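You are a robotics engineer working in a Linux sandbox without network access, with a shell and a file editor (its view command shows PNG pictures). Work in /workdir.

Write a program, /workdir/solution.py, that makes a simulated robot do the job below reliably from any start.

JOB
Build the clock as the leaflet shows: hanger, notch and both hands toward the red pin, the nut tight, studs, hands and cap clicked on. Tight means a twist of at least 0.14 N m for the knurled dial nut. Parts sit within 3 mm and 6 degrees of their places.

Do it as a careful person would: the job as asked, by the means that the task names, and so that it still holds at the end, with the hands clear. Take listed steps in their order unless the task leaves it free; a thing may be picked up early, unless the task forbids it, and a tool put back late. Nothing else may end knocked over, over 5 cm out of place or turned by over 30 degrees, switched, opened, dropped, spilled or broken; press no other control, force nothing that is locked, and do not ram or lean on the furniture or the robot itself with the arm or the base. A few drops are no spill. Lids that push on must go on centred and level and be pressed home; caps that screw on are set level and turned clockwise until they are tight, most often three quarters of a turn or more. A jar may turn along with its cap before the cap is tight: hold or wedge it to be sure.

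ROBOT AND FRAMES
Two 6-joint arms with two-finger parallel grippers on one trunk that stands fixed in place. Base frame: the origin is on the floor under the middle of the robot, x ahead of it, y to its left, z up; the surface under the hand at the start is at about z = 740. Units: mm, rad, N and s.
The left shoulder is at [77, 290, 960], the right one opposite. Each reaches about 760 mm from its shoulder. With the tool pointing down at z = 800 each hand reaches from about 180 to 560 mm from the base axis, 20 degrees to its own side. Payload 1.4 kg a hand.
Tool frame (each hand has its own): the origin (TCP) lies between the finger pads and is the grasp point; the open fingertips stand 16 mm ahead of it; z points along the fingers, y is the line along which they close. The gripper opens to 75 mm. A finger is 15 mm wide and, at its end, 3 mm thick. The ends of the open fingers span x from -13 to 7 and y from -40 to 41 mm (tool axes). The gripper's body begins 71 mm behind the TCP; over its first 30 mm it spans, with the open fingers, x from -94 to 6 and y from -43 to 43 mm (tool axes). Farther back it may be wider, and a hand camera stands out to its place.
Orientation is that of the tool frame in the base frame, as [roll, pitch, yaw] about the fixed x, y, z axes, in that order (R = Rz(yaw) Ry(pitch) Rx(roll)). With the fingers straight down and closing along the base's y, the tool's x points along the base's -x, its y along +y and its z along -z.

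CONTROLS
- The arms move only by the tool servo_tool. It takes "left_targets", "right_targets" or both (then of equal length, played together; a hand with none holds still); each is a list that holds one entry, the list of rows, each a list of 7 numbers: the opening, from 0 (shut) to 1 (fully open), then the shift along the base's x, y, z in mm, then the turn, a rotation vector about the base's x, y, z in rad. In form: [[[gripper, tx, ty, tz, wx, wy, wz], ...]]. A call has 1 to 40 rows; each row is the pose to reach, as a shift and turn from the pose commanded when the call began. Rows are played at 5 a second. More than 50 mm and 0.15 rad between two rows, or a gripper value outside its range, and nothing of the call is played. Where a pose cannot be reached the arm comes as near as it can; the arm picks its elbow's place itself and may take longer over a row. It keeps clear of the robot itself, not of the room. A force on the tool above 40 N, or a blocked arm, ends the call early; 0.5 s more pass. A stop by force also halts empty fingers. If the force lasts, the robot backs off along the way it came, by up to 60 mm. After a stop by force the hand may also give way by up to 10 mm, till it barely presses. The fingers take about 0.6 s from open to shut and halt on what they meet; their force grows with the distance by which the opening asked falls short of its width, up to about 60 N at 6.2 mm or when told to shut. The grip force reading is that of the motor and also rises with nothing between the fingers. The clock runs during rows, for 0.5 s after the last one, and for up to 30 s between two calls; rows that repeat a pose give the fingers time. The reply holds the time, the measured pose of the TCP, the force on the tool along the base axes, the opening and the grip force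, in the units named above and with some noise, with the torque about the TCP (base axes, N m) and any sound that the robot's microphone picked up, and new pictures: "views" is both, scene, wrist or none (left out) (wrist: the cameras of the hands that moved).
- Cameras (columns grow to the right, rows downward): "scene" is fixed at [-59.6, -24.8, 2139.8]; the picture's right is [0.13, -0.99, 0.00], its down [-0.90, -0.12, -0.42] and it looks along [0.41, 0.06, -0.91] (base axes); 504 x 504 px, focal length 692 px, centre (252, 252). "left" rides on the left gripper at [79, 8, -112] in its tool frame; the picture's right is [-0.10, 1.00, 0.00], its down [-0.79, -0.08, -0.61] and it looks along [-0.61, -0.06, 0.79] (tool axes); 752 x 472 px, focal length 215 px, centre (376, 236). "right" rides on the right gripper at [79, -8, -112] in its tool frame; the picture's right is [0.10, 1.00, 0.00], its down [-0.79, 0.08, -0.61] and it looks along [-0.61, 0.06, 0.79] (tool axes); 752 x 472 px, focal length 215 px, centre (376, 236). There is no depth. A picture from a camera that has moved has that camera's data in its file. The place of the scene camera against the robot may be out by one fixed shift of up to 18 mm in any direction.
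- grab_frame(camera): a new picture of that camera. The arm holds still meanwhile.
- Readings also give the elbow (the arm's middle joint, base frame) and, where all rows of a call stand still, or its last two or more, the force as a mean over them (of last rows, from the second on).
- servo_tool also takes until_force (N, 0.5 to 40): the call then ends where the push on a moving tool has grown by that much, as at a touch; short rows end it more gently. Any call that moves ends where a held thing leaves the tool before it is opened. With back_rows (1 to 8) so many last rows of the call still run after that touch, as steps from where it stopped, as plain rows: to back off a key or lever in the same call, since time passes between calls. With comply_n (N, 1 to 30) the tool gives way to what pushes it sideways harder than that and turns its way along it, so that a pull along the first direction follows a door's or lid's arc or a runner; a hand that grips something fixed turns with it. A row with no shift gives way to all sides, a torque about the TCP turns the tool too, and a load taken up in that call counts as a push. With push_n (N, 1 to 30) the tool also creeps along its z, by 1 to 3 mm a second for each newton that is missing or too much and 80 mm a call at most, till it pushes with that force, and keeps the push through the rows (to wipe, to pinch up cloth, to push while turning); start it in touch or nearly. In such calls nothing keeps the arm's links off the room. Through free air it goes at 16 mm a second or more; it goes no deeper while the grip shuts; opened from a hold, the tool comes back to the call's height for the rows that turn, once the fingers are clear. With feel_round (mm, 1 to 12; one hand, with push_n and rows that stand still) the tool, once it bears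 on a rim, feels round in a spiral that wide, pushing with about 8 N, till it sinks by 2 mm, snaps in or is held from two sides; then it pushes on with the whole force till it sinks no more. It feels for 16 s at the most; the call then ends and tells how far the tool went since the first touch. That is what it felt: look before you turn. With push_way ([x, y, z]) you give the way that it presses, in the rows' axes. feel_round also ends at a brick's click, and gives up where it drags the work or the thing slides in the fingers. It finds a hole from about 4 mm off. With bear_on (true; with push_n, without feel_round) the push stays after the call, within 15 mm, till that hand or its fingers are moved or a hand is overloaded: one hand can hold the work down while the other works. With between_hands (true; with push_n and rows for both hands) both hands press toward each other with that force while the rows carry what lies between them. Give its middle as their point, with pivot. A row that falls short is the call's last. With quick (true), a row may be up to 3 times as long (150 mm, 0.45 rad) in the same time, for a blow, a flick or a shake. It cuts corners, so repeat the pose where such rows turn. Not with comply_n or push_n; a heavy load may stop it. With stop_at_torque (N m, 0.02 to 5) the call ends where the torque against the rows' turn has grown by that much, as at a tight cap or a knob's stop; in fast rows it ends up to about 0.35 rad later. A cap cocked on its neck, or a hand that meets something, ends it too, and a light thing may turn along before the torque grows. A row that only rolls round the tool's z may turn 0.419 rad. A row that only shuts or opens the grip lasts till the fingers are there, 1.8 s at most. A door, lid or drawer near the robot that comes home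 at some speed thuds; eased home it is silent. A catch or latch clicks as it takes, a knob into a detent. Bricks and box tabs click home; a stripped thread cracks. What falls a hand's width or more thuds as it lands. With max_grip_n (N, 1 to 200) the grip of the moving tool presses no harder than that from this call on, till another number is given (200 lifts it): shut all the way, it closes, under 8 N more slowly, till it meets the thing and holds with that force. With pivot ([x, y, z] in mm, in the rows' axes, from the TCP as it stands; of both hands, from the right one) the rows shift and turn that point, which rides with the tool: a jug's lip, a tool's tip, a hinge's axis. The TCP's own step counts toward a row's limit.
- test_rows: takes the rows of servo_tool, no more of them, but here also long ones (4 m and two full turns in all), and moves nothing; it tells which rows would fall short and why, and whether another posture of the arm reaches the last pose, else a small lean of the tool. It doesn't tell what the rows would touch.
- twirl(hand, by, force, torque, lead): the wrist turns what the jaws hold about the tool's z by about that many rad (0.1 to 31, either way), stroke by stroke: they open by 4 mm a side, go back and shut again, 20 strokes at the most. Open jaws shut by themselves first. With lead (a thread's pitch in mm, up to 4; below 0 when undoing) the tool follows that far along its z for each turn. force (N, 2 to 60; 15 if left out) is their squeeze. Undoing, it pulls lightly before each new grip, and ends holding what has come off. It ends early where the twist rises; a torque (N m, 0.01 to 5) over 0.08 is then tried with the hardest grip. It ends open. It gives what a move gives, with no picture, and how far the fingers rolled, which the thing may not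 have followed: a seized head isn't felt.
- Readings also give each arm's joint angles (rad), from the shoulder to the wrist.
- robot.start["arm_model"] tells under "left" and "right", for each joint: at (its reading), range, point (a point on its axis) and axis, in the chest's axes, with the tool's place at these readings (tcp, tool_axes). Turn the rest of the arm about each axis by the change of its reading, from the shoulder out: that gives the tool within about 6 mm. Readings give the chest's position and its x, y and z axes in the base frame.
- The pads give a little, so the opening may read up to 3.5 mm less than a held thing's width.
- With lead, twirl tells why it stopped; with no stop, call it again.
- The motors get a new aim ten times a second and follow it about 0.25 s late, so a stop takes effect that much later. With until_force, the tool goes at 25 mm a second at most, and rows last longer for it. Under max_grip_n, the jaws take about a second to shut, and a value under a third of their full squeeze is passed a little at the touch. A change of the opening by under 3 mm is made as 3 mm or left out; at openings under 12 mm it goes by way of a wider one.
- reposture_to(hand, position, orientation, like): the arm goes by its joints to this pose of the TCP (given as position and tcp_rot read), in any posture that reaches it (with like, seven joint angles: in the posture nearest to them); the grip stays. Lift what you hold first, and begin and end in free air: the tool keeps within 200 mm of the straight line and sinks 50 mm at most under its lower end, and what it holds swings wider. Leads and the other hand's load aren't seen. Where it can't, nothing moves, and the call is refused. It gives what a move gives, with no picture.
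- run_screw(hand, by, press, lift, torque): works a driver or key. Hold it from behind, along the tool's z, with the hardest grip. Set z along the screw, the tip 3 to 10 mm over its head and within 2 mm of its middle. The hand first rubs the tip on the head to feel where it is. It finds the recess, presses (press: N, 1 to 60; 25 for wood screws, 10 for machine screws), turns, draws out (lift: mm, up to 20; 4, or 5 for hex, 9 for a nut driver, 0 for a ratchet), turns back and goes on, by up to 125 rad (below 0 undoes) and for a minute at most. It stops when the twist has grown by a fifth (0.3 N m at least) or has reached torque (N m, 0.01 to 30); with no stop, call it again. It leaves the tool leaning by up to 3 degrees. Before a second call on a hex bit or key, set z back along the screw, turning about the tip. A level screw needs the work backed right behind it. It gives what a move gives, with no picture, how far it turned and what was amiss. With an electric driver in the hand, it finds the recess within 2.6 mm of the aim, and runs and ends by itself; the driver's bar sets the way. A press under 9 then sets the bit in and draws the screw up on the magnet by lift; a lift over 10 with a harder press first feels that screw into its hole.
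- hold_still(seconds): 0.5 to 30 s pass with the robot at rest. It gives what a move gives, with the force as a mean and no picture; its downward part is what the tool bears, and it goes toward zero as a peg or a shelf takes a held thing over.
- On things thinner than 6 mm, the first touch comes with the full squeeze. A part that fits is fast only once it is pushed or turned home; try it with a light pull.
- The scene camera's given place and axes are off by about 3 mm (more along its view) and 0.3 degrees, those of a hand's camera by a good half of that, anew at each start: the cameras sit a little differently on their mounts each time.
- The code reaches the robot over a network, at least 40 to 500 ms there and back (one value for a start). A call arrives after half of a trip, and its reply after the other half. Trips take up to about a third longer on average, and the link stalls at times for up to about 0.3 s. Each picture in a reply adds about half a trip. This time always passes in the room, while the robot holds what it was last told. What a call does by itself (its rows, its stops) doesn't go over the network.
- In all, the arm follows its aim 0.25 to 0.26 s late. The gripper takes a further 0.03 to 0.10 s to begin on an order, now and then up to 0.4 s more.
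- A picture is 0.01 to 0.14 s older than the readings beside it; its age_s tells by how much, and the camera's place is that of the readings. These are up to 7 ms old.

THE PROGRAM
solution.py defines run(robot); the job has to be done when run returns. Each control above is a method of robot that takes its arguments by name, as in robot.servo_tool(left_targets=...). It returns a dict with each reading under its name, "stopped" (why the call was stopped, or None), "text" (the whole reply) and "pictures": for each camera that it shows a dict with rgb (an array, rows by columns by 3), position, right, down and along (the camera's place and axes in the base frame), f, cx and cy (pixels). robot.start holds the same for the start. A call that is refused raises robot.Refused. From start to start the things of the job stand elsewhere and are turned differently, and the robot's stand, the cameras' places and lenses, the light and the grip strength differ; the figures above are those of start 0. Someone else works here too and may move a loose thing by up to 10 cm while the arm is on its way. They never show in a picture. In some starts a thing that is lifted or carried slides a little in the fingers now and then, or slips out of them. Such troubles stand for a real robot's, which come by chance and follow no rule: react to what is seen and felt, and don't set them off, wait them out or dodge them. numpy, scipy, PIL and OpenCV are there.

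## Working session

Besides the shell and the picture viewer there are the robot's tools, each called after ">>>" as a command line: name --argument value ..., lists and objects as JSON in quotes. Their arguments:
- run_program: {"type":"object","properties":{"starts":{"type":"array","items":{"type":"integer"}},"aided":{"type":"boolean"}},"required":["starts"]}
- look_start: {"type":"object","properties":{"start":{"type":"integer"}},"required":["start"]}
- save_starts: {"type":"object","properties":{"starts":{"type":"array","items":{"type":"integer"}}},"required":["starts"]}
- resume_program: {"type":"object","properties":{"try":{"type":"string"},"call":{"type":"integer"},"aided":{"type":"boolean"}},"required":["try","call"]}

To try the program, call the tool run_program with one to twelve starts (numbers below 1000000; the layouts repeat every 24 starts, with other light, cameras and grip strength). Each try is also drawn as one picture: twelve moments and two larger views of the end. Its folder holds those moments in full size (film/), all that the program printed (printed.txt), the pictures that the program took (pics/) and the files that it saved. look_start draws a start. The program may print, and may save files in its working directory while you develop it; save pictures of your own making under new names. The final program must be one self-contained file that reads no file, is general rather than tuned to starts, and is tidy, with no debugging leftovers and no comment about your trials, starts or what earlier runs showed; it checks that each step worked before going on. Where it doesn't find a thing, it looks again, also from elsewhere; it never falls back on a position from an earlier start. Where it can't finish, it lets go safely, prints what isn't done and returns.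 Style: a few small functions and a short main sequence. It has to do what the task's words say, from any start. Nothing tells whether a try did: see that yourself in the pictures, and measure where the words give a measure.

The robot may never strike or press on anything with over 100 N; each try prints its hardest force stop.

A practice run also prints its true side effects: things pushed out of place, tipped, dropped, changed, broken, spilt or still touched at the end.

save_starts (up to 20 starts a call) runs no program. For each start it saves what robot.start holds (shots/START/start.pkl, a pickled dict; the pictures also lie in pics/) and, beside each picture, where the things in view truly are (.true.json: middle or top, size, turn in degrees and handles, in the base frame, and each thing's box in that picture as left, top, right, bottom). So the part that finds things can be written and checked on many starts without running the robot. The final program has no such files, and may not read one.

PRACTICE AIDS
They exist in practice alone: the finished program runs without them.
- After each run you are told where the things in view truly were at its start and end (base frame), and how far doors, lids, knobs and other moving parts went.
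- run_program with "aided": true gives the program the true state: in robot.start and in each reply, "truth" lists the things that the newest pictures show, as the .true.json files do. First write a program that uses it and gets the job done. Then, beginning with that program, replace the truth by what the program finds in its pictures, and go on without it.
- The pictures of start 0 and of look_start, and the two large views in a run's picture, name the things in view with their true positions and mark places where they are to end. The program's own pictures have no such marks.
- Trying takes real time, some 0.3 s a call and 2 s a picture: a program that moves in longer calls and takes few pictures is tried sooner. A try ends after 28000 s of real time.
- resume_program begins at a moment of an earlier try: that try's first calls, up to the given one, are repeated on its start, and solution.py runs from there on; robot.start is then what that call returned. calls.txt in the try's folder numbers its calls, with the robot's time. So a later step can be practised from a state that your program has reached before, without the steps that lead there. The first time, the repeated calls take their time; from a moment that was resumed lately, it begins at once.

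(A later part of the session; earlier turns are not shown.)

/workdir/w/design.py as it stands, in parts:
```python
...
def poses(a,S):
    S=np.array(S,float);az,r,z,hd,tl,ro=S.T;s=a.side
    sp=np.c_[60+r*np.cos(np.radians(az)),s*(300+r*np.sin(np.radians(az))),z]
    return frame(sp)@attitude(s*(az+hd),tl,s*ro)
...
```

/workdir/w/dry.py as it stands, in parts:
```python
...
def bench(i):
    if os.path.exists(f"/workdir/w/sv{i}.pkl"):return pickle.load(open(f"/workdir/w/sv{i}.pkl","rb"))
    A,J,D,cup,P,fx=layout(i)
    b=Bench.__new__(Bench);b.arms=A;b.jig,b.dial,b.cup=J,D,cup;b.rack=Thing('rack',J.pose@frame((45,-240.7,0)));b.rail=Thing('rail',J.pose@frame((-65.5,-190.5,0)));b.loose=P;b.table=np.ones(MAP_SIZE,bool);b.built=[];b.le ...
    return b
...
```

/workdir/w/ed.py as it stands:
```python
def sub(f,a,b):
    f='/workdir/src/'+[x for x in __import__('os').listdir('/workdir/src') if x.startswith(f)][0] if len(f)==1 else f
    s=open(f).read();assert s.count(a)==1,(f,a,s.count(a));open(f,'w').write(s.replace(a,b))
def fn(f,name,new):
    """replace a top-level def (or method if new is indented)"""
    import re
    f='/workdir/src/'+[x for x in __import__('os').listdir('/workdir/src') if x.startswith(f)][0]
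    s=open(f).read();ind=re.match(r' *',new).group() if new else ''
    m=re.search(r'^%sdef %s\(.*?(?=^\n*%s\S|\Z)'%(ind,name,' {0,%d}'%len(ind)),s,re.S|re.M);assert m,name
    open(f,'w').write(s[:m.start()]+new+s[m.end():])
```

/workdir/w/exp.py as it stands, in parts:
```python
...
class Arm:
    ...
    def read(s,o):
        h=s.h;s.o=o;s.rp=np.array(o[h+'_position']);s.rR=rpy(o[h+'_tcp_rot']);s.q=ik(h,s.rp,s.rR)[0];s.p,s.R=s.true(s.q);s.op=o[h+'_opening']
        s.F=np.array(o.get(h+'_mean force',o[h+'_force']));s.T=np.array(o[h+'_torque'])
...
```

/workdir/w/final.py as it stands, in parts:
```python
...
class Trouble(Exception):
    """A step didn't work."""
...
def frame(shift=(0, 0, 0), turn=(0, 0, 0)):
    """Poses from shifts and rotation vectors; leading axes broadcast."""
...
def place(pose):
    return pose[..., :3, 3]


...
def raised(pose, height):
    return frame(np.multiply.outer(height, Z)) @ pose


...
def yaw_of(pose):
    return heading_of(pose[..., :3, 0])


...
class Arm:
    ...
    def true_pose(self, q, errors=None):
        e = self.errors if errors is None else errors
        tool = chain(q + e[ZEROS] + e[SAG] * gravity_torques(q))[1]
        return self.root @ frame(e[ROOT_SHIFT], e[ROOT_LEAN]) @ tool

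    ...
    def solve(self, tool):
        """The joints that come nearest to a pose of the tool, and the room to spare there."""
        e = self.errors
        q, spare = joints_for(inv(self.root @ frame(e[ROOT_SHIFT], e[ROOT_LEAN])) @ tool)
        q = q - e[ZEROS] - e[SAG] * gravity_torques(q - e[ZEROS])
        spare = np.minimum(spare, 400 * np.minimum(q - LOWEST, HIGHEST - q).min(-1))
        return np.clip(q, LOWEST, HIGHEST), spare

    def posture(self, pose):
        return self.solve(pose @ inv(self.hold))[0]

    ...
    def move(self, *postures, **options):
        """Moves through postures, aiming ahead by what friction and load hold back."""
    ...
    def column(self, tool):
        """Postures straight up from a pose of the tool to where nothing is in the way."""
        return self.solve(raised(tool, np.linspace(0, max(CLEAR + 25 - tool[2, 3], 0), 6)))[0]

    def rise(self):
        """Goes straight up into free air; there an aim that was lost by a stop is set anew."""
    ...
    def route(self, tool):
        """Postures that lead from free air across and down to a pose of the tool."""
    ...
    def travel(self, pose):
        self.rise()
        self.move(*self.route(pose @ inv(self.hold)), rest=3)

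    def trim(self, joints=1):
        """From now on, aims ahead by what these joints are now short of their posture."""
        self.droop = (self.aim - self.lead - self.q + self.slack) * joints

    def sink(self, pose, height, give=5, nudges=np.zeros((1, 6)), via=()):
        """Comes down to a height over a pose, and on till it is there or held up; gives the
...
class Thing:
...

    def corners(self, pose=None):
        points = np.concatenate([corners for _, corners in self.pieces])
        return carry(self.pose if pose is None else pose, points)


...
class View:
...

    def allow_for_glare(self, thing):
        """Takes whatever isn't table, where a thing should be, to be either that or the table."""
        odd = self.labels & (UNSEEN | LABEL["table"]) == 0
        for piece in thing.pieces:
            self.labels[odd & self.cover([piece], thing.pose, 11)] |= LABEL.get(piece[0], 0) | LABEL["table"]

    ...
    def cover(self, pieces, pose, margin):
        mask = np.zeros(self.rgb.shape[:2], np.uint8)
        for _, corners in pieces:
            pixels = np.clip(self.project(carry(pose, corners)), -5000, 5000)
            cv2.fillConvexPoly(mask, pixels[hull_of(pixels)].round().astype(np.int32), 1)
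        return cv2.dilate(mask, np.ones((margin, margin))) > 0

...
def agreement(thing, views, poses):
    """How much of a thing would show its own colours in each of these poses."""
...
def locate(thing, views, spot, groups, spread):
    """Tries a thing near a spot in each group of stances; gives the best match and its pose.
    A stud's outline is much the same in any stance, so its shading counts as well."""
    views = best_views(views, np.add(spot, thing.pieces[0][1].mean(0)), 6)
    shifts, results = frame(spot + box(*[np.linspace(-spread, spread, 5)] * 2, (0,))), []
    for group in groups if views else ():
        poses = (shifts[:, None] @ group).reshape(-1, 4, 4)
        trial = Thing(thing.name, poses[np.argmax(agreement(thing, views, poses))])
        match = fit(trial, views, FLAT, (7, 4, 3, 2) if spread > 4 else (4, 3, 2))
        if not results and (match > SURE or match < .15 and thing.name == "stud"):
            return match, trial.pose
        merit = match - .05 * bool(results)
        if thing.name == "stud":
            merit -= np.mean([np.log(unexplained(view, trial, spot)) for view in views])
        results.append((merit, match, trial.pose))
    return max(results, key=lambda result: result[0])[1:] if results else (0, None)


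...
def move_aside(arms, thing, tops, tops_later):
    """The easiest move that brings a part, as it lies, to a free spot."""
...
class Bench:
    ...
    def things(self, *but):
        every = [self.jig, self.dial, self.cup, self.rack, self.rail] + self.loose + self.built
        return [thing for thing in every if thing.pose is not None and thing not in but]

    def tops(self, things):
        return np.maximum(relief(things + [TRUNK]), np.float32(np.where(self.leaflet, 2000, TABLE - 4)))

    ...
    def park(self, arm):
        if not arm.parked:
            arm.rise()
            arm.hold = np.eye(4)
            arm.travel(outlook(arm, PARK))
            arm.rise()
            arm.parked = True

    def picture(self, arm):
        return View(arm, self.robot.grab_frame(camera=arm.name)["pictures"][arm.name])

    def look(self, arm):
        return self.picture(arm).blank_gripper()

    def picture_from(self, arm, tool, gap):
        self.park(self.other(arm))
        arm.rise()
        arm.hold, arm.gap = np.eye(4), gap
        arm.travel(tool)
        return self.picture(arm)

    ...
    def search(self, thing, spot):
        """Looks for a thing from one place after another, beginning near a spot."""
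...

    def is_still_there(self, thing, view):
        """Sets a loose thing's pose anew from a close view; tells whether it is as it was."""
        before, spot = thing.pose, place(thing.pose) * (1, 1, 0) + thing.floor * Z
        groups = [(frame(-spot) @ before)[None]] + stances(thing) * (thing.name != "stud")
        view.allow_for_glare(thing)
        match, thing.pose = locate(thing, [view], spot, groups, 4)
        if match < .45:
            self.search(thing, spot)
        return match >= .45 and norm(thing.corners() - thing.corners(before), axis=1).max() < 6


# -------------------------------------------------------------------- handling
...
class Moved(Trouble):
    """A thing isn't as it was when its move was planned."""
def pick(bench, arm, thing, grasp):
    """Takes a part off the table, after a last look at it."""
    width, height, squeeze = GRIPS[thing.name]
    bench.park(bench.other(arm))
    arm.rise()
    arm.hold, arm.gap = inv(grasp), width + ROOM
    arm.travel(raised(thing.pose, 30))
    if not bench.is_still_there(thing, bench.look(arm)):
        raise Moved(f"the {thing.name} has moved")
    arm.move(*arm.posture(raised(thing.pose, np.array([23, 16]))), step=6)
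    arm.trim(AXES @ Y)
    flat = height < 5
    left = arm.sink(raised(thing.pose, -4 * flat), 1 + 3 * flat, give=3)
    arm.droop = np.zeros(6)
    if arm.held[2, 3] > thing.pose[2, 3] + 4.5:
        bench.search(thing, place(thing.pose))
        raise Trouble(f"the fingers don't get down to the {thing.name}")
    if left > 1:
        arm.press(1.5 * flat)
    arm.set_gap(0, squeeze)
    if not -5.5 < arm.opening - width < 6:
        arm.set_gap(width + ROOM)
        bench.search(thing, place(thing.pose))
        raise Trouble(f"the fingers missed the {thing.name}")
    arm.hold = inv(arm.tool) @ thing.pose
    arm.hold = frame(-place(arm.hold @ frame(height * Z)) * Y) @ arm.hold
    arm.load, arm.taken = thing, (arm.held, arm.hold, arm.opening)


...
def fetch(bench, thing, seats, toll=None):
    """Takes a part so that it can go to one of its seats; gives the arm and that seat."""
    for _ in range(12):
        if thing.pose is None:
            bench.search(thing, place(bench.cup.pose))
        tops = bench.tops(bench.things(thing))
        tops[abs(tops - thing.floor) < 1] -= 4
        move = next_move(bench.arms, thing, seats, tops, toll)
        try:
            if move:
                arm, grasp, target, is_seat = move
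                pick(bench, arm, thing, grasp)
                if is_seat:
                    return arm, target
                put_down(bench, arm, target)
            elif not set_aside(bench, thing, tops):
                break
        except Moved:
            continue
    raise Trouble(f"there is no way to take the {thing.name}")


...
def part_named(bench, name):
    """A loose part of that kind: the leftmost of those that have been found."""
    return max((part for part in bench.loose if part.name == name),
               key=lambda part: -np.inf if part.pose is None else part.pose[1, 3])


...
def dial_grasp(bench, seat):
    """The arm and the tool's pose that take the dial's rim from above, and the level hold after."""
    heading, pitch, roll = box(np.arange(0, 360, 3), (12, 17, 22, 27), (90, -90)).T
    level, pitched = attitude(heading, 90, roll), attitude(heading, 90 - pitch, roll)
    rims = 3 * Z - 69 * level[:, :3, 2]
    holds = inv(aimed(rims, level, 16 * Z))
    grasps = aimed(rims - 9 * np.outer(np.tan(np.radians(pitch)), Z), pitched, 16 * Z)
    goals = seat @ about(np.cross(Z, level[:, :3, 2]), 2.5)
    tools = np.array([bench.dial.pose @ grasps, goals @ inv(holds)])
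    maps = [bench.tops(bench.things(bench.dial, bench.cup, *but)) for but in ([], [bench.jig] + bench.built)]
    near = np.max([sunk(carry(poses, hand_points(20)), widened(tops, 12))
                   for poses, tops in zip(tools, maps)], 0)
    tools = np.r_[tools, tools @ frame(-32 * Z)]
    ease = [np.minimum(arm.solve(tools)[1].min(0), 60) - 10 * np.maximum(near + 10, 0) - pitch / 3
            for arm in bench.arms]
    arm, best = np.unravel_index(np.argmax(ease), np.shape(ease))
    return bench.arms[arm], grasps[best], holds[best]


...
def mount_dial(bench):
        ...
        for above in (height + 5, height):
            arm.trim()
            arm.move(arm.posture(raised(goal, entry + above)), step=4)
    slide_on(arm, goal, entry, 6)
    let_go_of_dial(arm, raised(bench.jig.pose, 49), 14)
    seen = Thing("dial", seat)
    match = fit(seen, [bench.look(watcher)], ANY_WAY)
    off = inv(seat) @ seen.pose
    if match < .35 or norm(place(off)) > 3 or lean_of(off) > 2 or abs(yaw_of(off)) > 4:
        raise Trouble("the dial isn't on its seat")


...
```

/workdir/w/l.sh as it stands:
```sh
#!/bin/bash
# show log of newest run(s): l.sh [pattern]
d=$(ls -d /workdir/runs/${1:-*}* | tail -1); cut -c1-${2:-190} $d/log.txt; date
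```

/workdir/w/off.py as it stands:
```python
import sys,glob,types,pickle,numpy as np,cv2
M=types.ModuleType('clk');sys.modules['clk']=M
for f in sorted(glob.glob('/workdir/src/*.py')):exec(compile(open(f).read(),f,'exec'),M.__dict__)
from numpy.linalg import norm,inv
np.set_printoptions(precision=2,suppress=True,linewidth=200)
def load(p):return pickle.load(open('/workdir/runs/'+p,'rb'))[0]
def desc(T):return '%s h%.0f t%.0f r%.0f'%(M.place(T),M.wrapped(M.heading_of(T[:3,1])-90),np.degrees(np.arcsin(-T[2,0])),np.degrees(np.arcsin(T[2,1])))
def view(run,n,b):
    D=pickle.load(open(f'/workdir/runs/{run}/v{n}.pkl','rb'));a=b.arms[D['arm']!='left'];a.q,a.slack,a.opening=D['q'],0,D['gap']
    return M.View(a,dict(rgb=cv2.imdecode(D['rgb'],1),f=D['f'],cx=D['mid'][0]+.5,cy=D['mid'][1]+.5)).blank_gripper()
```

View /workdir/w/a.png

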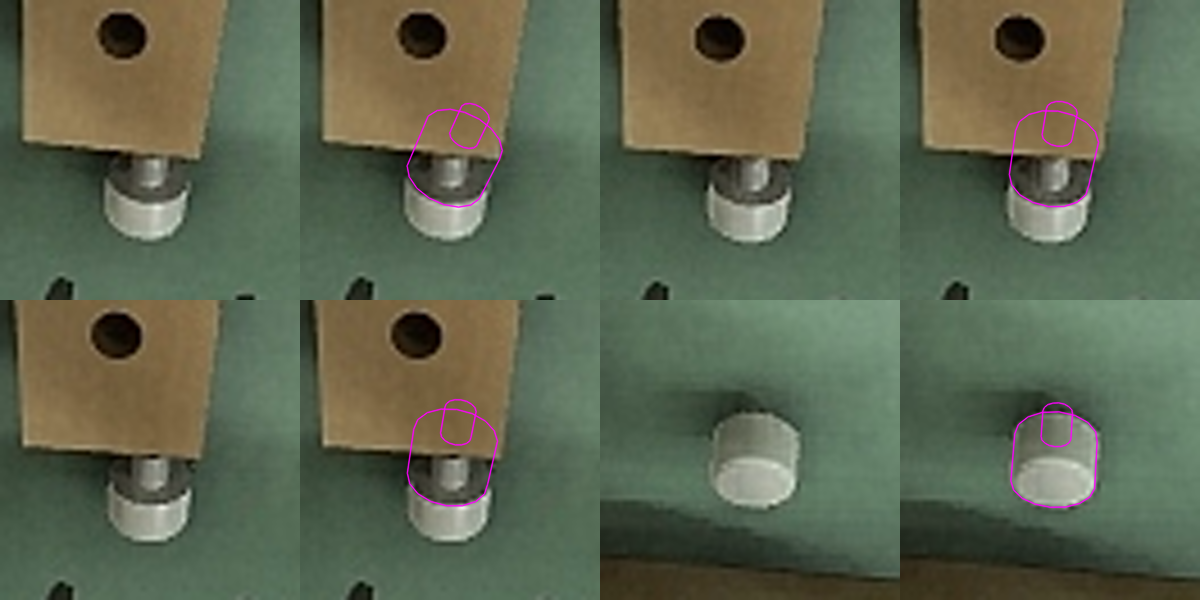

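```bash
cd /workdir; cat > /tmp/e2.py <<'EOF'
exec(open('/workdir/w/ed.py').read())
fn('d','allow_for_glare','''    def allow_for_glare(self, thing, others):
        """Takes whatever isn't table or some other thing, where a thing should be, to be either
        that or the table."""
        odd = self.labels & (UNSEEN | LABEL["table"]) == 0
        for other in others:
            odd &= ~self.cover(other.pieces, other.pose, 3)
        for piece in thing.pieces:
            own = LABEL.get(piece[0], 0) | LABEL["table"]
            self.labels[odd & self.cover([piece], thing.pose, 11)] |= own
''')
fn('g','is_still_there','''    def is_still_there(self, thing, view):
        """Tells whether a close view shows a thing where it was, and if so refines its pose."""
        near = [other for other in self.things(thing)
                if norm(other.corners() - place(thing.pose), axis=1).min() < 90]
        view.allow_for_glare(thing, near)
        match, pose = locate(thing, [view], place(thing.pose), [frame(-place(thing.pose)) @ thing.pose[None]], 4)
        if match < .45 or thing.distance_to(pose) > 6:
            return False
        thing.pose = pose
        return True
''')
sub('c','''    def corners(self, pose=None):''','''    def distance_to(self, pose):
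        return norm(self.corners(pose) - self.corners(), axis=1).max()

    def corners(self, pose=None):''')
sub('e','''        trial = Thing(thing.name, poses[np.argmax(agreement(thing, views, poses))])
''','''        likely = agreement(thing, views, poses) - norm(place(poses) - spot, axis=1) / 500
        trial = Thing(thing.name, poses[likely.argmax()])
''')
sub('h','''    bench.park(bench.other(arm))
    arm.rise()
    arm.hold, arm.gap = inv(grasp), width + ROOM
    arm.travel(raised(thing.pose, 30))
    if not bench.is_still_there(thing, bench.look(arm)):
        raise Moved(f"the {thing.name} has moved")
''','''    planned = thing.pose
    bench.reach(arm, raised(planned, 30), width + ROOM, inv(grasp))
    if not bench.is_still_there(thing, bench.look(arm)):
        bench.search(thing, place(planned))
        if thing.distance_to(planned) > 4:
            raise Moved(f"the {thing.name} has moved")
        bench.reach(arm, raised(planned, 30), width + ROOM, inv(grasp))
''')
fn('g','picture_from','''    def reach(self, arm, pose, gap, hold=np.eye(4)):
        """Brings an empty hand to a pose, with the other arm out of its way."""
        self.park(self.other(arm))
        arm.rise()
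        arm.hold, arm.gap = hold, gap
        arm.travel(pose)

    def picture_from(self, arm, tool, gap):
        self.reach(arm, tool, gap)
        return self.picture(arm)
''')
sub('h','''    raise Trouble(f"there is no way to take''','''    bench.search(thing, place(thing.pose))
    raise Trouble(f"there is no way to take''')
sub('i','''    maps = [bench.tops(bench.things(bench.dial, bench.cup, *but)) for but in ([], [bench.jig] + bench.built)]
''','''    maps = [bench.tops(bench.things(bench.dial, *but)) for but in ([bench.cup], [bench.jig] + bench.built)]
''')
sub('i','norm(place(off)) > 3 or','norm(place(off)) > 6 or')
EOF
python3 /tmp/e2.py; cat > /tmp/t1.py <<'EOF'
exec(open('/workdir/w/off.py').read())
for ck,ns in (('ck9',(405,419,433)),('ck8',(358,))):
  for n in ns:
    b=load('060_start69/%s.pkl'%ck);t=M.part_named(b,'stud');v=view('060_start69',n,b);p=t.pose
    f=M.locate
    def g(*a):
        o=f(*a);print(o[0]);return o
    M.locate=g
    print(n,b.is_still_there(t,v),M.place(t.pose)-M.place(p),M.yaw_of(t.pose));M.locate=f
b=load('060_start69/ck4.pkl');a,g,h=M.dial_grasp(b,M.raised(b.jig.pose,58));print(a.name,desc(b.dial.pose@g),desc(M.raised(b.jig.pose,58)@inv(h)))
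EOF
python3 /tmp/t1.py; grep -n "^400\|^399" runs/060_start69/calls.txt | cut -c1-150
```

```text
0.7087428138959385
405 True [0.94 0.42 0.  ] 91.84285709294575
0.6967005162967568
419 True [0.59 0.6  0.  ] 90.58934504470427
0.7481038020345628
433 True [ 0.54 -0.58  0.  ] 90.39515097529767
0.8486299008031811
358 True [0.96 1.78 0.  ] 0.0
right [495.6  136.92 797.68] h-53 t0 r63 [ 480.96 -129.66  801.  ] h117 t0 r90
399:399 1247.7 s servo_tool
400:400 1248.0 s grab_frame
```

```bash
cd /workdir; echo "until=99;resume='060_start69/ck9.pkl';tries=2" > w/cfg.py
```

```text
(no output)
```

>>> resume_program --try "060_start69" --call 400 --aided true

```text
start 69: the program ran to its end; ended at 1769 s after 181 calls; force stops 15, the hardest at 40 N; side effects: clock cap is still touched; picture: runs/061_start69/film.png
truly, at the start (base frame, mm): clock movement middle [379.0, 105.0, 769.0], turned 4.0 degrees; poured dial middle [575.0, 185.0, 795.0], turned -125.0 degrees; rubber washer middle [513.0, -240.0, 741.0], turned 175.0 degrees; brass washer middle [398.0, -190.0, 741.0], turned -176.0 degrees; knurled dial nut middle [456.0, -379.0, 744.0], turned 86.0 degrees; hour stud middle [339.0, -247.0, 747.0], turned -154.0 degrees; hour stud middle [558.0, -183.0, 747.0], turned 2.0 degrees; hour stud middle [520.0, -163.0, 747.0], turned 4.0 degrees; hour stud middle [682.0, -386.0, 747.0], turned 121.0 degrees; short hour hand middle [539.0, 305.0, 744.0], turned -97.0 degrees; long minute hand middle [481.0, 100.0, 744.0], turned -103.0 degrees; centre cap middle [659.0, -31.0, 745.0], turned 54.0 degrees
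truly, at the end (base frame, mm): poured dial middle [519.0, -50.0, 792.0], turned -91.0 degrees; brass washer middle [520.0, -50.0, 796.0], turned -25.0 degrees; knurled dial nut middle [520.0, -50.0, 801.0], turned 120.0 degrees; hour stud middle [454.0, -49.0, 797.0], turned -131.0 degrees; hour stud middle [585.0, -51.0, 797.0], turned -66.0 degrees; hour stud middle [520.0, 16.0, 797.0], turned -22.0 degrees; hour stud middle [519.0, -116.0, 797.0], turned 174.0 degrees; short hour hand middle [540.0, -52.0, 812.0], turned -95.0 degrees; long minute hand middle [553.0, -51.0, 820.0], turned -93.0 degrees; centre cap middle [548.0, 19.0, 807.0], turned 68.0 degrees; leaflet middle [853.0, -151.0, 873.0], turned -88.0 degrees
the left arm stopped: stopped in row 13 (left hand): the force on the tool passed its limit at 40 N (the readings are from after the stop); the commanded pose is now the measured one
the left arm stopped: stopped in row 6 (left hand): the force on the tool passed its limit at 40 N (the readings are from after the stop); the commanded pose is now the measured one
the left arm stopped: stopped in row 3 (left hand): the force on the tool passed its limit at 40 N (the readings are from after the stop); the commanded pose is now the measured one
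the left arm stopped: stopped in row 8 (left hand): the force on the tool passed its limit at 40 N (the readings are from after the stop); the commanded pose is now the measured one
the left arm stopped: stopped in row 5 (left hand): the force on the tool passed its limit at 40 N (the readings are from after the stop); the commanded pose is now the measured one
the left arm stopped: stopped in row 6 (left hand): the force on the tool passed its limit at 40 N (the readings are from after the stop); the commanded pose is now the measured one
END at step 14 of 15 calls 581 time 1768.7 real 454
```

```bash
cd /workdir; w/l.sh 061 200
```

```text
===== 9 stud 2 call 400 time 0 real 0
402 pick right stud [ 545.9 -189.5  746.9] lean 90 [ 545.9 -182.8  760.5] h91 t15 r0
405   still True [ 546.2 -188.6  746.9] yaw 89.45 TRUE [558.0, -183.0, 747.0] yaw 2.0 tilt 92
409     sink r [ 0.  -0.   0.1] F [-1.5, -0.6, 1.3]
410   picked, opening 12.50 tool off [-1.3 -0.3 -2.1]
410 put_down right [355.6 -74.5 742.1] lean 50 [354.8 -76.9 754.9] h70 t55 r0
415     sink r [1.4 1.9 3.3] F [-0.9, -0.9, 4.4]
416     press r 0 [357.2 -72.2 742.2] F [-0.2, -1.3, 0.0] 
417 search stud [355.6 -74.5 742.1]
431   found [352.7 -74.9 742.1] lean 50 TRUE [367.0, -70.0, 746.0] yaw -51.0 tilt 48
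431 pick right stud [352.7 -74.9 742.1] lean 50 [357.1 -61.9 764.4] h71 t-0 r0
433   still True [353.6 -73.5 742.1] yaw 71.67 TRUE [367.0, -70.0, 746.0] yaw -51.0 tilt 48
436     sink r [-0.5  1.2 -0.7] F [0.4, 0.6, 0.3]
437   picked, opening 12.20 tool off [-0.8  0.9 -1. ]
437 line_up right [569.7 -54.7 814.7] h60 t50 r-0 spare 92
440   hold change [-0.3  0.4  0.9] 0.0 deg seat change [-0.1 -1.2  0.1] held [571.  -48.5 807.6] TRUE [583.0, -50.0, 814.0] yaw -65.0 tilt 4
441     can_follow True [456.4  -0.6 812. ] h-30 t40 r0
443     sink l [ 3.4 -2.4 13.2] F [-2.5, 3.0, 5.1]
444     press l 10 [466.9  -7.6 795.9] F [1.1, -0.2, 11.3] 
447     sink r [0.8 1.6 4.4] F [-0.8, -1.7, 3.5]
   !! 448 None snap 
448     push r 23 moved [-0.3 -0.3  0.1] snap
449     press l 0 [469.   -8.8 799.8] F [-0.7, 1.6, 0.9] 
##    built_in stud 0.67 [ 0.1 -0.1 -0.2] -0.00
452   built [573.3 -48.6 790. ] TRUE [585.0, -51.0, 797.0] yaw -66.0 tilt 0
===== 10 stud 3 call 452 time 1412.20 real 136
454 pick left stud [ 326.1 -246.4  740. ] lean 0 [ 322.9 -241.   766.1] h-60 t40 r0
457   still True [ 325.9 -245.7  740. ] yaw 0.00 TRUE [339.0, -247.0, 747.0] yaw -154.0 tilt 0
460     sink l [-0.7 -2.3 -0.7] F [0.6, 0.2, -0.7]
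461   picked, opening 12.20 tool off [-0.7 -2.3 -0.3]
461 line_up left [436.9 -46.6 815.8] h-30 t41 r-0 spare 137
464   hold change [-0.   0.1  0.5] 0.0 deg seat change [-1.1  0.8 -0.5] held [441.3 -47.  808.5] TRUE [454.0, -48.0, 816.0] yaw -130.0 tilt 5
465     can_follow True [549.2 -96.6 812.9] h45 t30 r0
467     sink r [ 0.5  1.7 12.7] F [3.3, 0.4, 4.1]
468     press r 10 [553.6 -89.8 795.2] F [-0.9, -0.2, 9.2] 
469     sink l [1.6 1.9 8.9] F [-1.9, 1.4, 3.5]
471     sink l [2.2 0.1 4.7] F [-1.4, 0.7, 3.8]
   !! 472 None snap 
472     push l 23 moved [-0.4 -0.1 -0.4] snap
473     press r 0 [554.4 -89.2 800.4] F [2.4, 1.1, -0.3] 
##    built_in stud 0.74 [ 0.5 -0.3 -0.3] 0.00
476   built [440.9 -48.9 790. ] TRUE [453.0, -49.0, 797.0] yaw -131.0 tilt 0
===== 11 stud 4 call 476 time 1482.40 real 215
478 pick right stud [ 670.4 -386.   740. ] lean 0 [ 664.2 -384.9  766.1] h-10 t40 r0
481   still True [ 669.8 -383.9  740. ] yaw 0.00 TRUE [682.0, -386.0, 747.0] yaw 121.0 tilt 0
483     sink r [-2.8  1.1 -3.3] F [-3.1, 0.2, 0.8]
484   picked, opening 12.20 tool off [-0.   0.9 -0.5]
484 line_up right [ 502.3 -119.1  815.6] h40 t40 r-0 spare 161
487   hold change [ 0.  0. -0.] -0.0 deg seat change [-0.9 -0.1  0.3] held [ 504.1 -114.9  807.1] TRUE [518.0, -114.0, 815.0] yaw 176.0 tilt 5
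488     can_follow True [460.2   2.3 812. ] h-75 t40 r-0
490     sink l [ 2.1 -1.1 13.3] F [-0.9, 1.0, 4.4]
491     press l 10 [463.4  -7.9 796.2] F [0.1, 0.7, 9.4] 
493     sink r [0.3 1.2 7.1] F [-3.7, -2.1, 5.6]
495     sink r [-1.3 -0.7  3.1] F [-3.3, -1.1, 4.8]
   !! 496 None snap 
496     push r 23 moved [ 0.1 -0.7 -0.4] snap
497     press l 0 [464.9  -9.2 799.6] F [-1.2, -0.6, 1.4] 
##    built_in stud 0.66 [ 0.4 -0.1 -0.2] -0.00
500   built [ 507.2 -115.   790. ] TRUE [519.0, -116.0, 797.0] yaw 175.0 tilt 0
===== 12 the hour hand call 500 time 1553.50 real 294
502 pick left hour hand [506.6 309.9 740. ] lean 0 [503.  311.7 760.5] h-27 t30 r0
505   still True [507.  309.8 740. ] yaw -6.97 TRUE [539.0, 305.0, 744.0] yaw -97.0 tilt 0
507     sink l [-1.5  0.8  0.3] F [-0.5, 0.2, 1.5]
508   picked, opening 11.80 tool off [-1.3  0.8  0.2]
508 line_up left [501.8 -46.8 828.7] h-20 t30 r-0 spare 39
511   hold change [0.5 0.1 0.1] 5.1 deg seat change [-0.5  1.5  0.3] held [505.6 -47.4 835.8] TRUE [538.0, -50.0, 839.0] yaw -89.0 tilt 1
513     sink l [ 1.8  0.9 19.6] F [0.6, -0.6, 4.6]
516     sink l [ 1.1  0.4 11.2] F [1.2, -2.5, 4.6]
519     sink l [0.6 0.2 4.1] F [-1.5, -0.5, 2.3]
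   !! 520 None snap 
520     push l 23 moved [-0.3  0.8 -0.5] snap
##    built_in hour hand 0.79 [ 0.5 -0.1 -0.2] -4.06
523   built [507.1 -48.8 808. ] TRUE [539.0, -51.0, 812.0] yaw -94.0 tilt 0
===== 13 the minute hand call 523 time 1619.50 real 349
524 pick left minute hand [436.4 109.1 740. ] lean 0 [432.1 112.  760.1] h-33 t35 r0
526   still True [438.  108.3 740. ] yaw -13.99 TRUE [481.0, 100.0, 744.0] yaw -103.0 tilt 0
529     sink l [-1.1  2.7 -0.3] F [-0.3, 0.2, 1.4]
530   picked, opening 11.80 tool off [0.8 1.7 0.1]
530 line_up left [501.9 -46.9 836.2] h-20 t35 r0 spare 58
533   hold change [ 0.9 -0.3  1.1] 2.7 deg seat change [-1.8  0.7 -0.2] held [507.6 -48.4 839.8] TRUE [555.0, -50.0, 844.0] yaw -89.0 tilt 1
535     sink l [ 1.6  0.9 11.6] F [-0.4, -0.9, 4.8]
538     sink l [ 1.4 -0.   4.6] F [-1.1, -0.5, 5.4]
   !! 539 None snap 
539     push l 23 moved [0.  0.5 0.6] snap
##    built_in minute hand 0.86 [-0.3  0.4  0.5] -2.20
542   built [507.1 -48.8 816. ] TRUE [553.0, -51.0, 820.0] yaw -92.0 tilt 0
===== 14 the cap call 542 time 1671.40 real 390
543 pick left cap [646.7 -29.4 740. ] lean 0 [642.2 -22.3 758.8] h-37 t46 r-15
545   still False [646.7 -29.4 740. ] yaw 0.00 TRUE [659.0, -31.0, 745.0] yaw 54.0 tilt 0
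545 search cap [646.7 -29.4 740. ]
555   found [646.5 -30.8 740. ] lean 0 TRUE [659.0, -31.0, 745.0] yaw 54.0 tilt 0
563     sink l [ 0.6 -1.8  0.8] F [-2.5, 2.3, 1.3]
564   picked, opening 11.80 tool off [ 1.9 -2.5  1.9]
564 put_down left [404.  60. 740.] lean 0 [402.1  65.7 760.3] h-37 t47 r-15
   !! 565 stopped in row 13 (left hand): the force on the tool passed its limit at 40 N (the readings are from after the stop); the commanded pose is now the measured one None 
## the left arm stopped: stopped in row 13 (left hand): the force on the tool passed its limit at 40 N (the readings are from after the stop); the commanded pose is now the measured one
   !! 566 stopped in row 3 (left hand): the force on the tool passed its limit at 40 N (the readings are from after the stop); the commanded pose is now the measured one None 
   !! 567 stopped in row 5 (left hand): the force on the tool passed its limit at 40 N (the readings are from after the stop); the commanded pose is now the measured one None 
567 put_down left [645.7 -31.8 740.4] lean 0 [643.8 -26.2 760.7] h-37 t47 r-15
   !! 568 stopped in row 6 (left hand): the force on the tool passed its limit at 40 N (the readings are from after the stop); the commanded pose is now the measured one None 
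## the left arm stopped: stopped in row 6 (left hand): the force on the tool passed its limit at 40 N (the readings are from after the stop); the commanded pose is now the measured one
   !! 569 stopped in row 8 (left hand): the force on the tool passed its limit at 40 N (the readings are from after the stop); the commanded pose is now the measured one None 
   !! 570 stopped in row 7 (left hand): the force on the tool passed its limit at 40 N (the readings are from after the stop); the commanded pose is now the measured one None 
570 put_down left [645.7 -31.8 740.4] lean 0 [643.8 -26.2 760.7] h-37 t47 r-15
   !! 571 stopped in row 3 (left hand): the force on the tool passed its limit at 40 N (the readings are from after the stop); the commanded pose is now the measured one None 
## the left arm stopped: stopped in row 3 (left hand): the force on the tool passed its limit at 40 N (the readings are from after the stop); the commanded pose is now the measured one
   !! 572 stopped in row 5 (left hand): the force on the tool passed its limit at 40 N (the readings are from after the stop); the commanded pose is now the measured one None 
574 put_down left [645.7 -31.8 740.4] lean 0 [643.8 -26.2 760.7] h-37 t47 r-15
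   !! 575 stopped in row 8 (left hand): the force on the tool passed its limit at 40 N (the readings are from after the stop); the commanded pose is now the measured one None 
## the left arm stopped: stopped in row 8 (left hand): the force on the tool passed its limit at 40 N (the readings are from after the stop); the commanded pose is now the measured one
   !! 576 stopped in row 5 (left hand): the force on the tool passed its limit at 40 N (the readings are from after the stop); the commanded pose is now the measured one None 
   !! 577 stopped in row 4 (left hand): the force on the tool passed its limit at 40 N (the readings are from after the stop); the commanded pose is now the measured one None 
577 put_down left [645.7 -31.8 740.4] lean 0 [643.8 -26.2 760.7] h-37 t47 r-15
   !! 578 stopped in row 5 (left hand): the force on the tool passed its limit at 40 N (the readings are from after the stop); the commanded pose is now the measured one None 
## the left arm stopped: stopped in row 5 (left hand): the force on the tool passed its limit at 40 N (the readings are from after the stop); the commanded pose is now the measured one
   !! 579 stopped in row 6 (left hand): the force on the tool passed its limit at 40 N (the readings are from after the stop); the commanded pose is now the measured one None 
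   !! 580 stopped in row 5 (left hand): the force on the tool passed its limit at 40 N (the readings are from after the stop); the commanded pose is now the measured one None 
580 put_down left [645.7 -31.8 740.4] lean 0 [643.8 -26.2 760.7] h-37 t47 r-15
   !! 581 stopped in row 6 (left hand): the force on the tool passed its limit at 40 N (the readings are from after the stop); the commanded pose is now the measured one None 
## the left arm stopped: stopped in row 6 (left hand): the force on the tool passed its limit at 40 N (the readings are from after the stop); the commanded pose is now the measured one
## END at step 14 of 15 calls 581 time 1768.70 real 454
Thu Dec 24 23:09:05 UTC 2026
```

```bash
cd /workdir; ls runs/061_start69/film runs/061_start69/pics | tr '\n' ' '; sed -n '560,570p' runs/061_start69/calls.txt | cut -c1-200
```

```text
runs/061_start69/film: 00_0s.png 01_40s.png 02_104s.png 03_155s.png 04_260s.png 05_407s.png 06_577s.png 07_891s.png 08_1051s.png 09_1228s.png 10_1516s.png 11_1769s.png  runs/061_start69/pics: 455_left.json 455_left.png 460_right.json 460_right.png 477_left.json 477_left.png 480_right.json 480_right.png 483_left.json 483_left.png 487_right.json 487_right.png 490_right.json 490_right.png 497_right.json 497_right.png 509_right.json 509_right.png 514_left.json 514_left.png 522_left.json 522_left.png 534_left.json 534_left.png 539_right.json 539_right.png 546_right.json 546_right.png 559_right.json 559_right.png 564_left.json 564_left.png 570_left.json 570_left.png 583_left.json 583_left.png 586_left.json 586_left.png 593_left.json 593_left.png 602_left.json 602_left.png 606_left.json 606_left.png 610_left.json 610_left.png 612_left.json 612_left.png 616_right.json 616_right.png 560 1730.0 s servo_tool
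561 1731.4 s servo_tool
562 1732.8 s servo_tool
563 1734.2 s servo_tool
564 1735.7 s servo_tool
565 1739.8 s servo_tool
566 1741.1 s servo_tool
567 1742.8 s servo_tool
568 1744.7 s servo_tool
569 1747.0 s servo_tool
570 1749.1 s servo_tool
```

View /workdir/runs/061_start69/film.png

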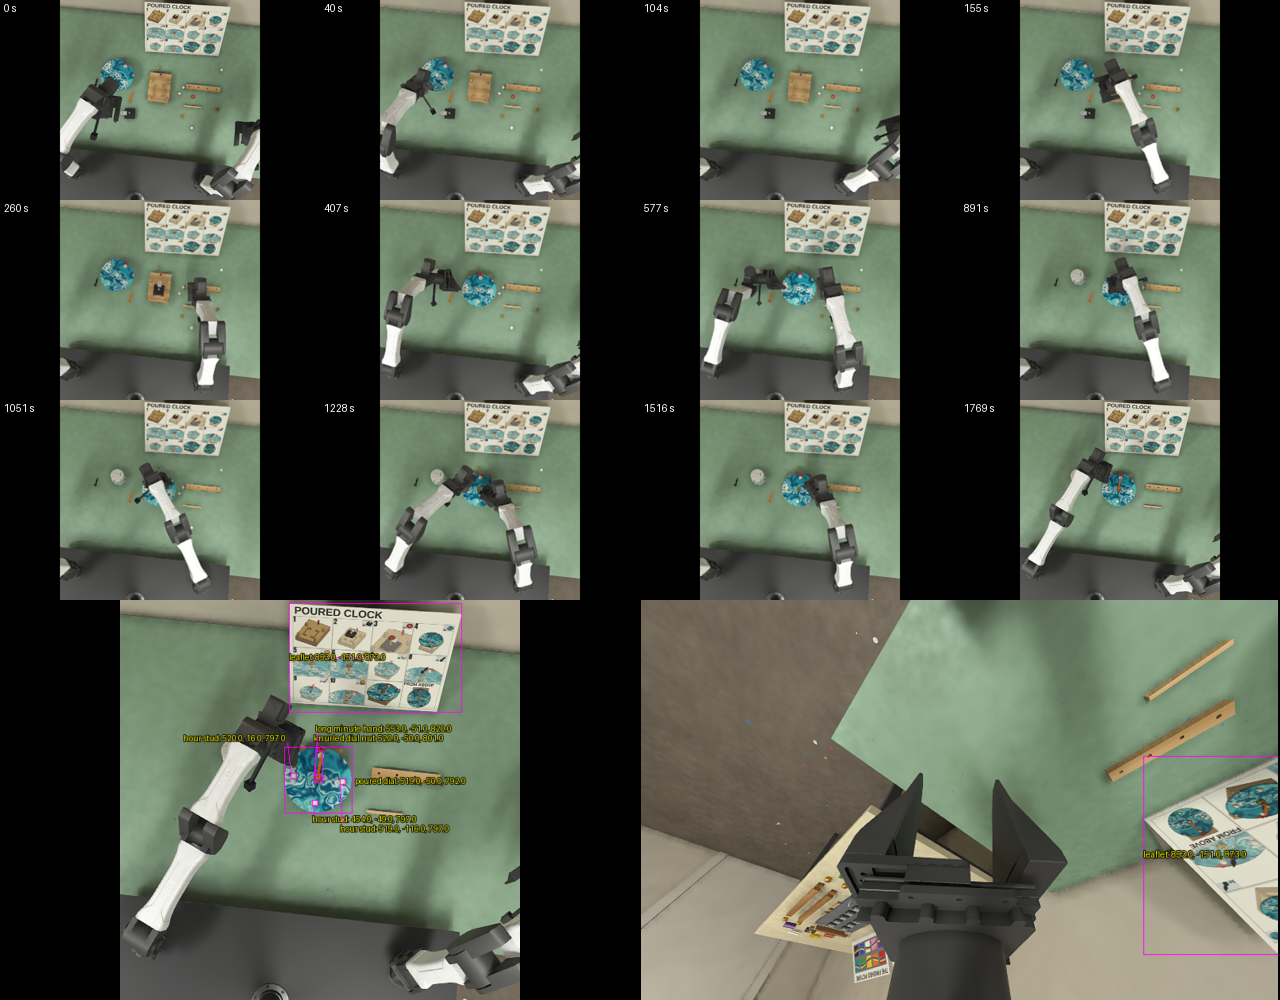

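```bash
cd /workdir; cat > /tmp/t2.py <<'EOF'
exec(open('/workdir/w/off.py').read())
b=load('061_start69/ck14.pkl');t=M.part_named(b,'cap')
tops=b.tops(b.things(t));a,g,spot,_=M.move_aside(b.arms,t,tops,tops)
T=t.pose@g;print(desc(T),a.solve(T))
for q in a.column(T):print(q,desc(a.true_pose(q)),M.place(a.true_pose(q)@a.eye()))
a.aim=a.column(T)[-1];a.hold=inv(g);a.load=t
for q in a.route(M.raised(spot,14)@g):print('r',q,desc(a.true_pose(q)))
print(M.place(b.dial.pose),M.place(b.cup.pose))
EOF
python3 /tmp/t2.py; tail -25 runs/061_start69/times.txt | tr '\n' ';'
```

```text
[642.15 -22.34 758.81] h-37 t46 r-15 (array([-0.43,  1.37, -0.89,  0.18, -0.33, -0.08]), np.float64(12.079549282316975))
[-0.43  1.37 -0.89  0.18 -0.33 -0.08] [642.04 -22.31 758.68] h-37 t46 r-15 [537.69  71.52 770.39]
[-0.43  1.32 -0.89  0.24 -0.33 -0.08] [642.05 -22.32 783.93] h-37 t46 r-15 [537.7   71.51 795.64]
[-0.43  1.29 -0.92  0.3  -0.33 -0.08] [642.06 -22.32 809.18] h-37 t46 r-15 [537.71  71.51 820.89]
[-0.43  1.27 -0.98  0.38 -0.33 -0.08] [642.07 -22.33 834.44] h-37 t46 r-15 [537.72  71.5  846.14]
[-0.43  1.27 -1.08  0.48 -0.33 -0.08] [642.08 -22.33 859.7 ] h-37 t46 r-15 [537.73  71.5  871.39]
[-0.43  1.29 -1.22  0.6  -0.33 -0.08] [640.24 -21.5  884.49] h-37 t46 r-15 [535.89  72.33 896.18]
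r [-0.44  1.1  -0.9   0.47 -0.32 -0.09] [624.62 -20.3  898.03] h-37 t46 r-15
r [-0.45  0.91 -0.58  0.33 -0.32 -0.09] [597.47 -13.33 907.29] h-37 t46 r-15
r [-0.46  0.72 -0.26  0.2  -0.31 -0.1 ] [559.87  -0.71 911.29] h-37 t46 r-15
r [-0.46  0.53  0.07  0.07 -0.3  -0.11] [513.19  17.27 909.22] h-37 t46 r-15
r [-0.47  0.34  0.39 -0.06 -0.29 -0.11] [459.05  40.1  900.52] h-37 t46 r-15
r [-0.48  0.15  0.71 -0.2  -0.29 -0.12] [399.27  67.13 884.86] h-37 t46 r-15
r [-0.48  0.21  0.75 -0.3  -0.29 -0.12] [399.26  67.14 862.42] h-37 t46 r-15
r [-0.48  0.27  0.78 -0.4  -0.29 -0.12] [399.25  67.14 839.98] h-37 t46 r-15
r [-0.48  0.35  0.81 -0.5  -0.29 -0.12] [399.25  67.14 817.55] h-37 t46 r-15
r [-0.48  0.43  0.83 -0.59 -0.29 -0.12] [399.24  67.15 795.12] h-37 t46 r-15
r [-0.48  0.52  0.83 -0.69 -0.29 -0.12] [399.24  67.15 772.69] h-37 t46 r-15
[507.07 -48.77 789.  ] [561.83 187.15 740.  ]
557 servo_tool 8.8 3.9;558 servo_tool 1.0 0.5;559 servo_tool 2.0 0.8;560 servo_tool 2.2 1.9;561 servo_tool 1.4 2.1;562 servo_tool 1.4 2.0;563 servo_tool 1.4 1.4;564 servo_tool 1.5 0.9;565 servo_tool 4.1 2.9;566 servo_tool 1.3 1.6;567 servo_tool 1.7 2.1;568 servo_tool 1.9 2.0;569 servo_tool 2.3 1.7;570 servo_tool 2.1 1.8;571 servo_tool 1.5 1.4;572 servo_tool 1.7 1.5;573 servo_tool 2.7 1.8;574 reposture_to 0.9 0.7;575 servo_tool 2.3 1.6;576 servo_tool 1.6 1.4;577 servo_tool 1.6 1.8;578 servo_tool 1.8 2.3;579 servo_tool 1.9 1.9;580 servo_tool 1.7 1.5;581 servo_tool 1.9 1.8;
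```

View /workdir/runs/061_start69/film/11_1769s.png

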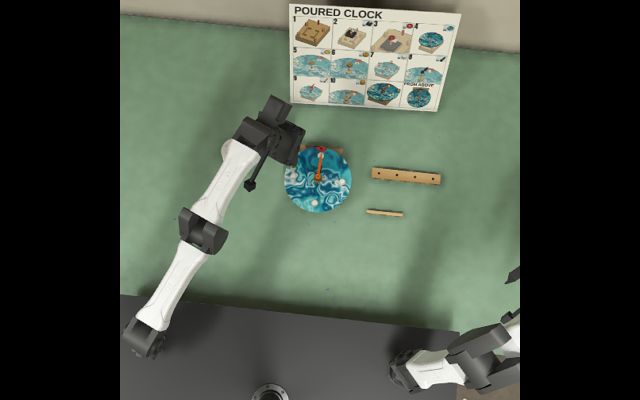

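```bash
cd /workdir; cat > w/cfg.py <<'EOF'
until=0
def extra(M,b,R,log):
    import numpy as np
    np.set_printoptions(precision=3)
    a=b.arms[0];b.park(b.arms[1])
    def st(m):log(m,'aim',a.aim,'q',a.q,a.reply['left_joint angles'],[l for l in a.reply['text'].split('\n') if 'reach' in l or 'short' in l])
    for low in(-1.05,-1.13,-1.18,-1.23):
        try:
            d=np.array([0,-.55,0,.4,0,0])
            A=np.array([-0.43,1.27,-0.98,0.38,-0.33,-0.08])+d;B=np.array([-0.43,1.29,low,0.6,-0.33,-0.08])+d;C=np.array([-0.46,0.72,-0.26,0.2,-0.31,-0.1])+d
            a.move(A);st('A');a.move(B,step=15,rest=0);st('B%.2f'%low);a.move((B+C)/2,C,rest=3);st('C')
        except M.Trouble as e:log(e);st('T');a.rise();st('rise')
EOF
echo
```

```text
(no output)
```

>>> run_program --starts '[69]' --aided true

```text
start 69: the program ran to its end; ended at 53 s after 16 calls; force stops 0; side effects: none; picture: runs/062_start69/film.png
truly, at the start (base frame, mm): clock movement middle [379.0, 105.0, 769.0], turned 4.0 degrees; poured dial middle [575.0, 185.0, 795.0], turned -125.0 degrees; rubber washer middle [513.0, -240.0, 741.0], turned 175.0 degrees; brass washer middle [398.0, -190.0, 741.0], turned -176.0 degrees; knurled dial nut middle [456.0, -379.0, 744.0], turned 86.0 degrees; hour stud middle [339.0, -247.0, 747.0], turned -154.0 degrees; hour stud middle [558.0, -183.0, 747.0], turned 2.0 degrees; hour stud middle [520.0, -163.0, 747.0], turned 4.0 degrees; hour stud middle [682.0, -386.0, 747.0], turned 121.0 degrees; short hour hand middle [539.0, 305.0, 744.0], turned -97.0 degrees; long minute hand middle [481.0, 100.0, 744.0], turned -103.0 degrees; centre cap middle [659.0, -31.0, 745.0], turned 54.0 degrees
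truly, at the end (base frame, mm): clock movement middle [379.0, 105.0, 769.0], turned 4.0 degrees; poured dial middle [575.0, 185.0, 795.0], turned -125.0 degrees; rubber washer middle [513.0, -240.0, 741.0], turned 175.0 degrees; brass washer middle [398.0, -190.0, 741.0], turned -176.0 degrees; knurled dial nut middle [456.0, -379.0, 744.0], turned 86.0 degrees; hour stud middle [339.0, -247.0, 747.0], turned -154.0 degrees; hour stud middle [558.0, -183.0, 747.0], turned 2.0 degrees; hour stud middle [520.0, -163.0, 747.0], turned 4.0 degrees; hour stud middle [682.0, -386.0, 747.0], turned 121.0 degrees; short hour hand middle [539.0, 305.0, 744.0], turned -97.0 degrees; long minute hand middle [481.0, 100.0, 744.0], turned -103.0 degrees; centre cap middle [659.0, -31.0, 745.0], turned 54.0 degrees
END at step 0 of 15 calls 16 time 52.5 real 25
```

```bash
cd /workdir; w/l.sh 062 330
```

```text
A aim [-0.425  0.727 -0.985  0.776 -0.334 -0.077] q [-0.428  0.714 -0.967  0.767 -0.327 -0.08 ] [0.428, 0.71, 0.0, 0.613, 0.761, 1.244, 0.08] []
B-1.05 aim [-0.425  0.747 -1.055  1.004 -0.334 -0.077] q [-0.428  0.734 -1.019  0.983 -0.336 -0.076] [0.428, 0.735, 0.0, 0.548, 0.984, 1.234, 0.077] []
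C aim [-0.465  0.163 -0.255  0.596 -0.306 -0.103] q [-0.464  0.17  -0.254  0.601 -0.31  -0.101] [0.464, 0.169, 0.0, 1.316, 0.602, 1.26, 0.101] []
A aim [-0.425  0.727 -0.985  0.784 -0.334 -0.077] q [-0.427  0.709 -0.955  0.757 -0.332 -0.082] [0.428, 0.71, 0.0, 0.613, 0.759, 1.239, 0.082] []
B-1.13 aim [-0.425  0.747 -1.135  1.004 -0.334 -0.077] q [-0.427  0.72  -1.075  0.967 -0.334 -0.077] [0.426, 0.717, 0.0, 0.501, 0.963, 1.236, 0.077] []
C aim [-0.465  0.163 -0.255  0.596 -0.306 -0.103] q [-0.465  0.172 -0.256  0.595 -0.306 -0.101] [0.466, 0.171, 0.0, 1.316, 0.595, 1.265, 0.101] []
A aim [-0.425  0.727 -0.985  0.784 -0.334 -0.077] q [-0.428  0.712 -0.953  0.759 -0.333 -0.082] [0.428, 0.71, 0.0, 0.621, 0.756, 1.237, 0.082] []
B-1.18 aim [-0.425  0.747 -1.185  1.004 -0.334 -0.077] q [-0.427  0.726 -1.136  0.972 -0.334 -0.078] [0.426, 0.724, 0.0, 0.436, 0.972, 1.236, 0.077] []
C aim [-0.465  0.163 -0.255  0.596 -0.306 -0.103] q [-0.462  0.173 -0.262  0.609 -0.314 -0.097] [0.463, 0.173, 0.0, 1.309, 0.609, 1.258, 0.098] []
A aim [-0.425  0.727 -0.985  0.784 -0.334 -0.077] q [-0.43   0.712 -0.959  0.76  -0.331 -0.083] [0.429, 0.714, 0.0, 0.609, 0.761, 1.241, 0.084] []
B-1.23 aim [-0.425  0.747 -1.235  1.004 -0.334 -0.077] q [-0.427  0.728 -1.172  0.979 -0.33  -0.082] [0.428, 0.721, 0.0, 0.414, 0.97, 1.241, 0.082] []
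C aim [-0.465  0.163 -0.255  0.596 -0.306 -0.103] q [-0.465  0.166 -0.252  0.6   -0.304 -0.098] [0.464, 0.166, 0.0, 1.319, 0.6, 1.264, 0.098] []
## END at step 0 of 15 calls 16 time 52.50 real 25
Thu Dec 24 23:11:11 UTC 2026
```

```bash
cd /workdir; cat > w/cfg.py <<'EOF'
until=0
def extra(M,b,R,log):
    import numpy as np,pickle
    np.set_printoptions(precision=3)
    o=pickle.load(open('/workdir/runs/061_start69/ck14.pkl','rb'))[0]
    for x,y in zip(b.arms,o.arms):x.errors,x.mount=y.errors,y.mount
    t=M.part_named(o,'cap');tops=o.tops(o.things(t));_,g,spot,_=M.move_aside(o.arms,t,tops,tops)
    a=b.arms[0];log(o.arms[0].aim,o.arms[0].q,o.arms[0].droop,o.arms[0].reply['left_joint angles'])
    f=a.note
    def note(r):
        f(r);log(R.n,'aim',a.aim,'q',a.q,r['left_joint angles'],r['left_force'],M.place(a.tool).round(),[l for l in r['text'].split('\n') if 'reach' in l or 'short' in l])
    a.note=note
    b.reach(a,M.raised(t.pose,30),24,np.linalg.inv(g))
    a.move(*a.posture(M.raised(t.pose,np.array([23,16]))),step=6);a.trim(M.AXES@M.Y);a.sink(t.pose,1,give=3);a.droop=np.zeros(6)
    for k in range(2):
        try:a.travel(M.raised(spot,14));break
        except M.Trouble as e:log(e)
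EOF
echo
```

```text
(no output)
```

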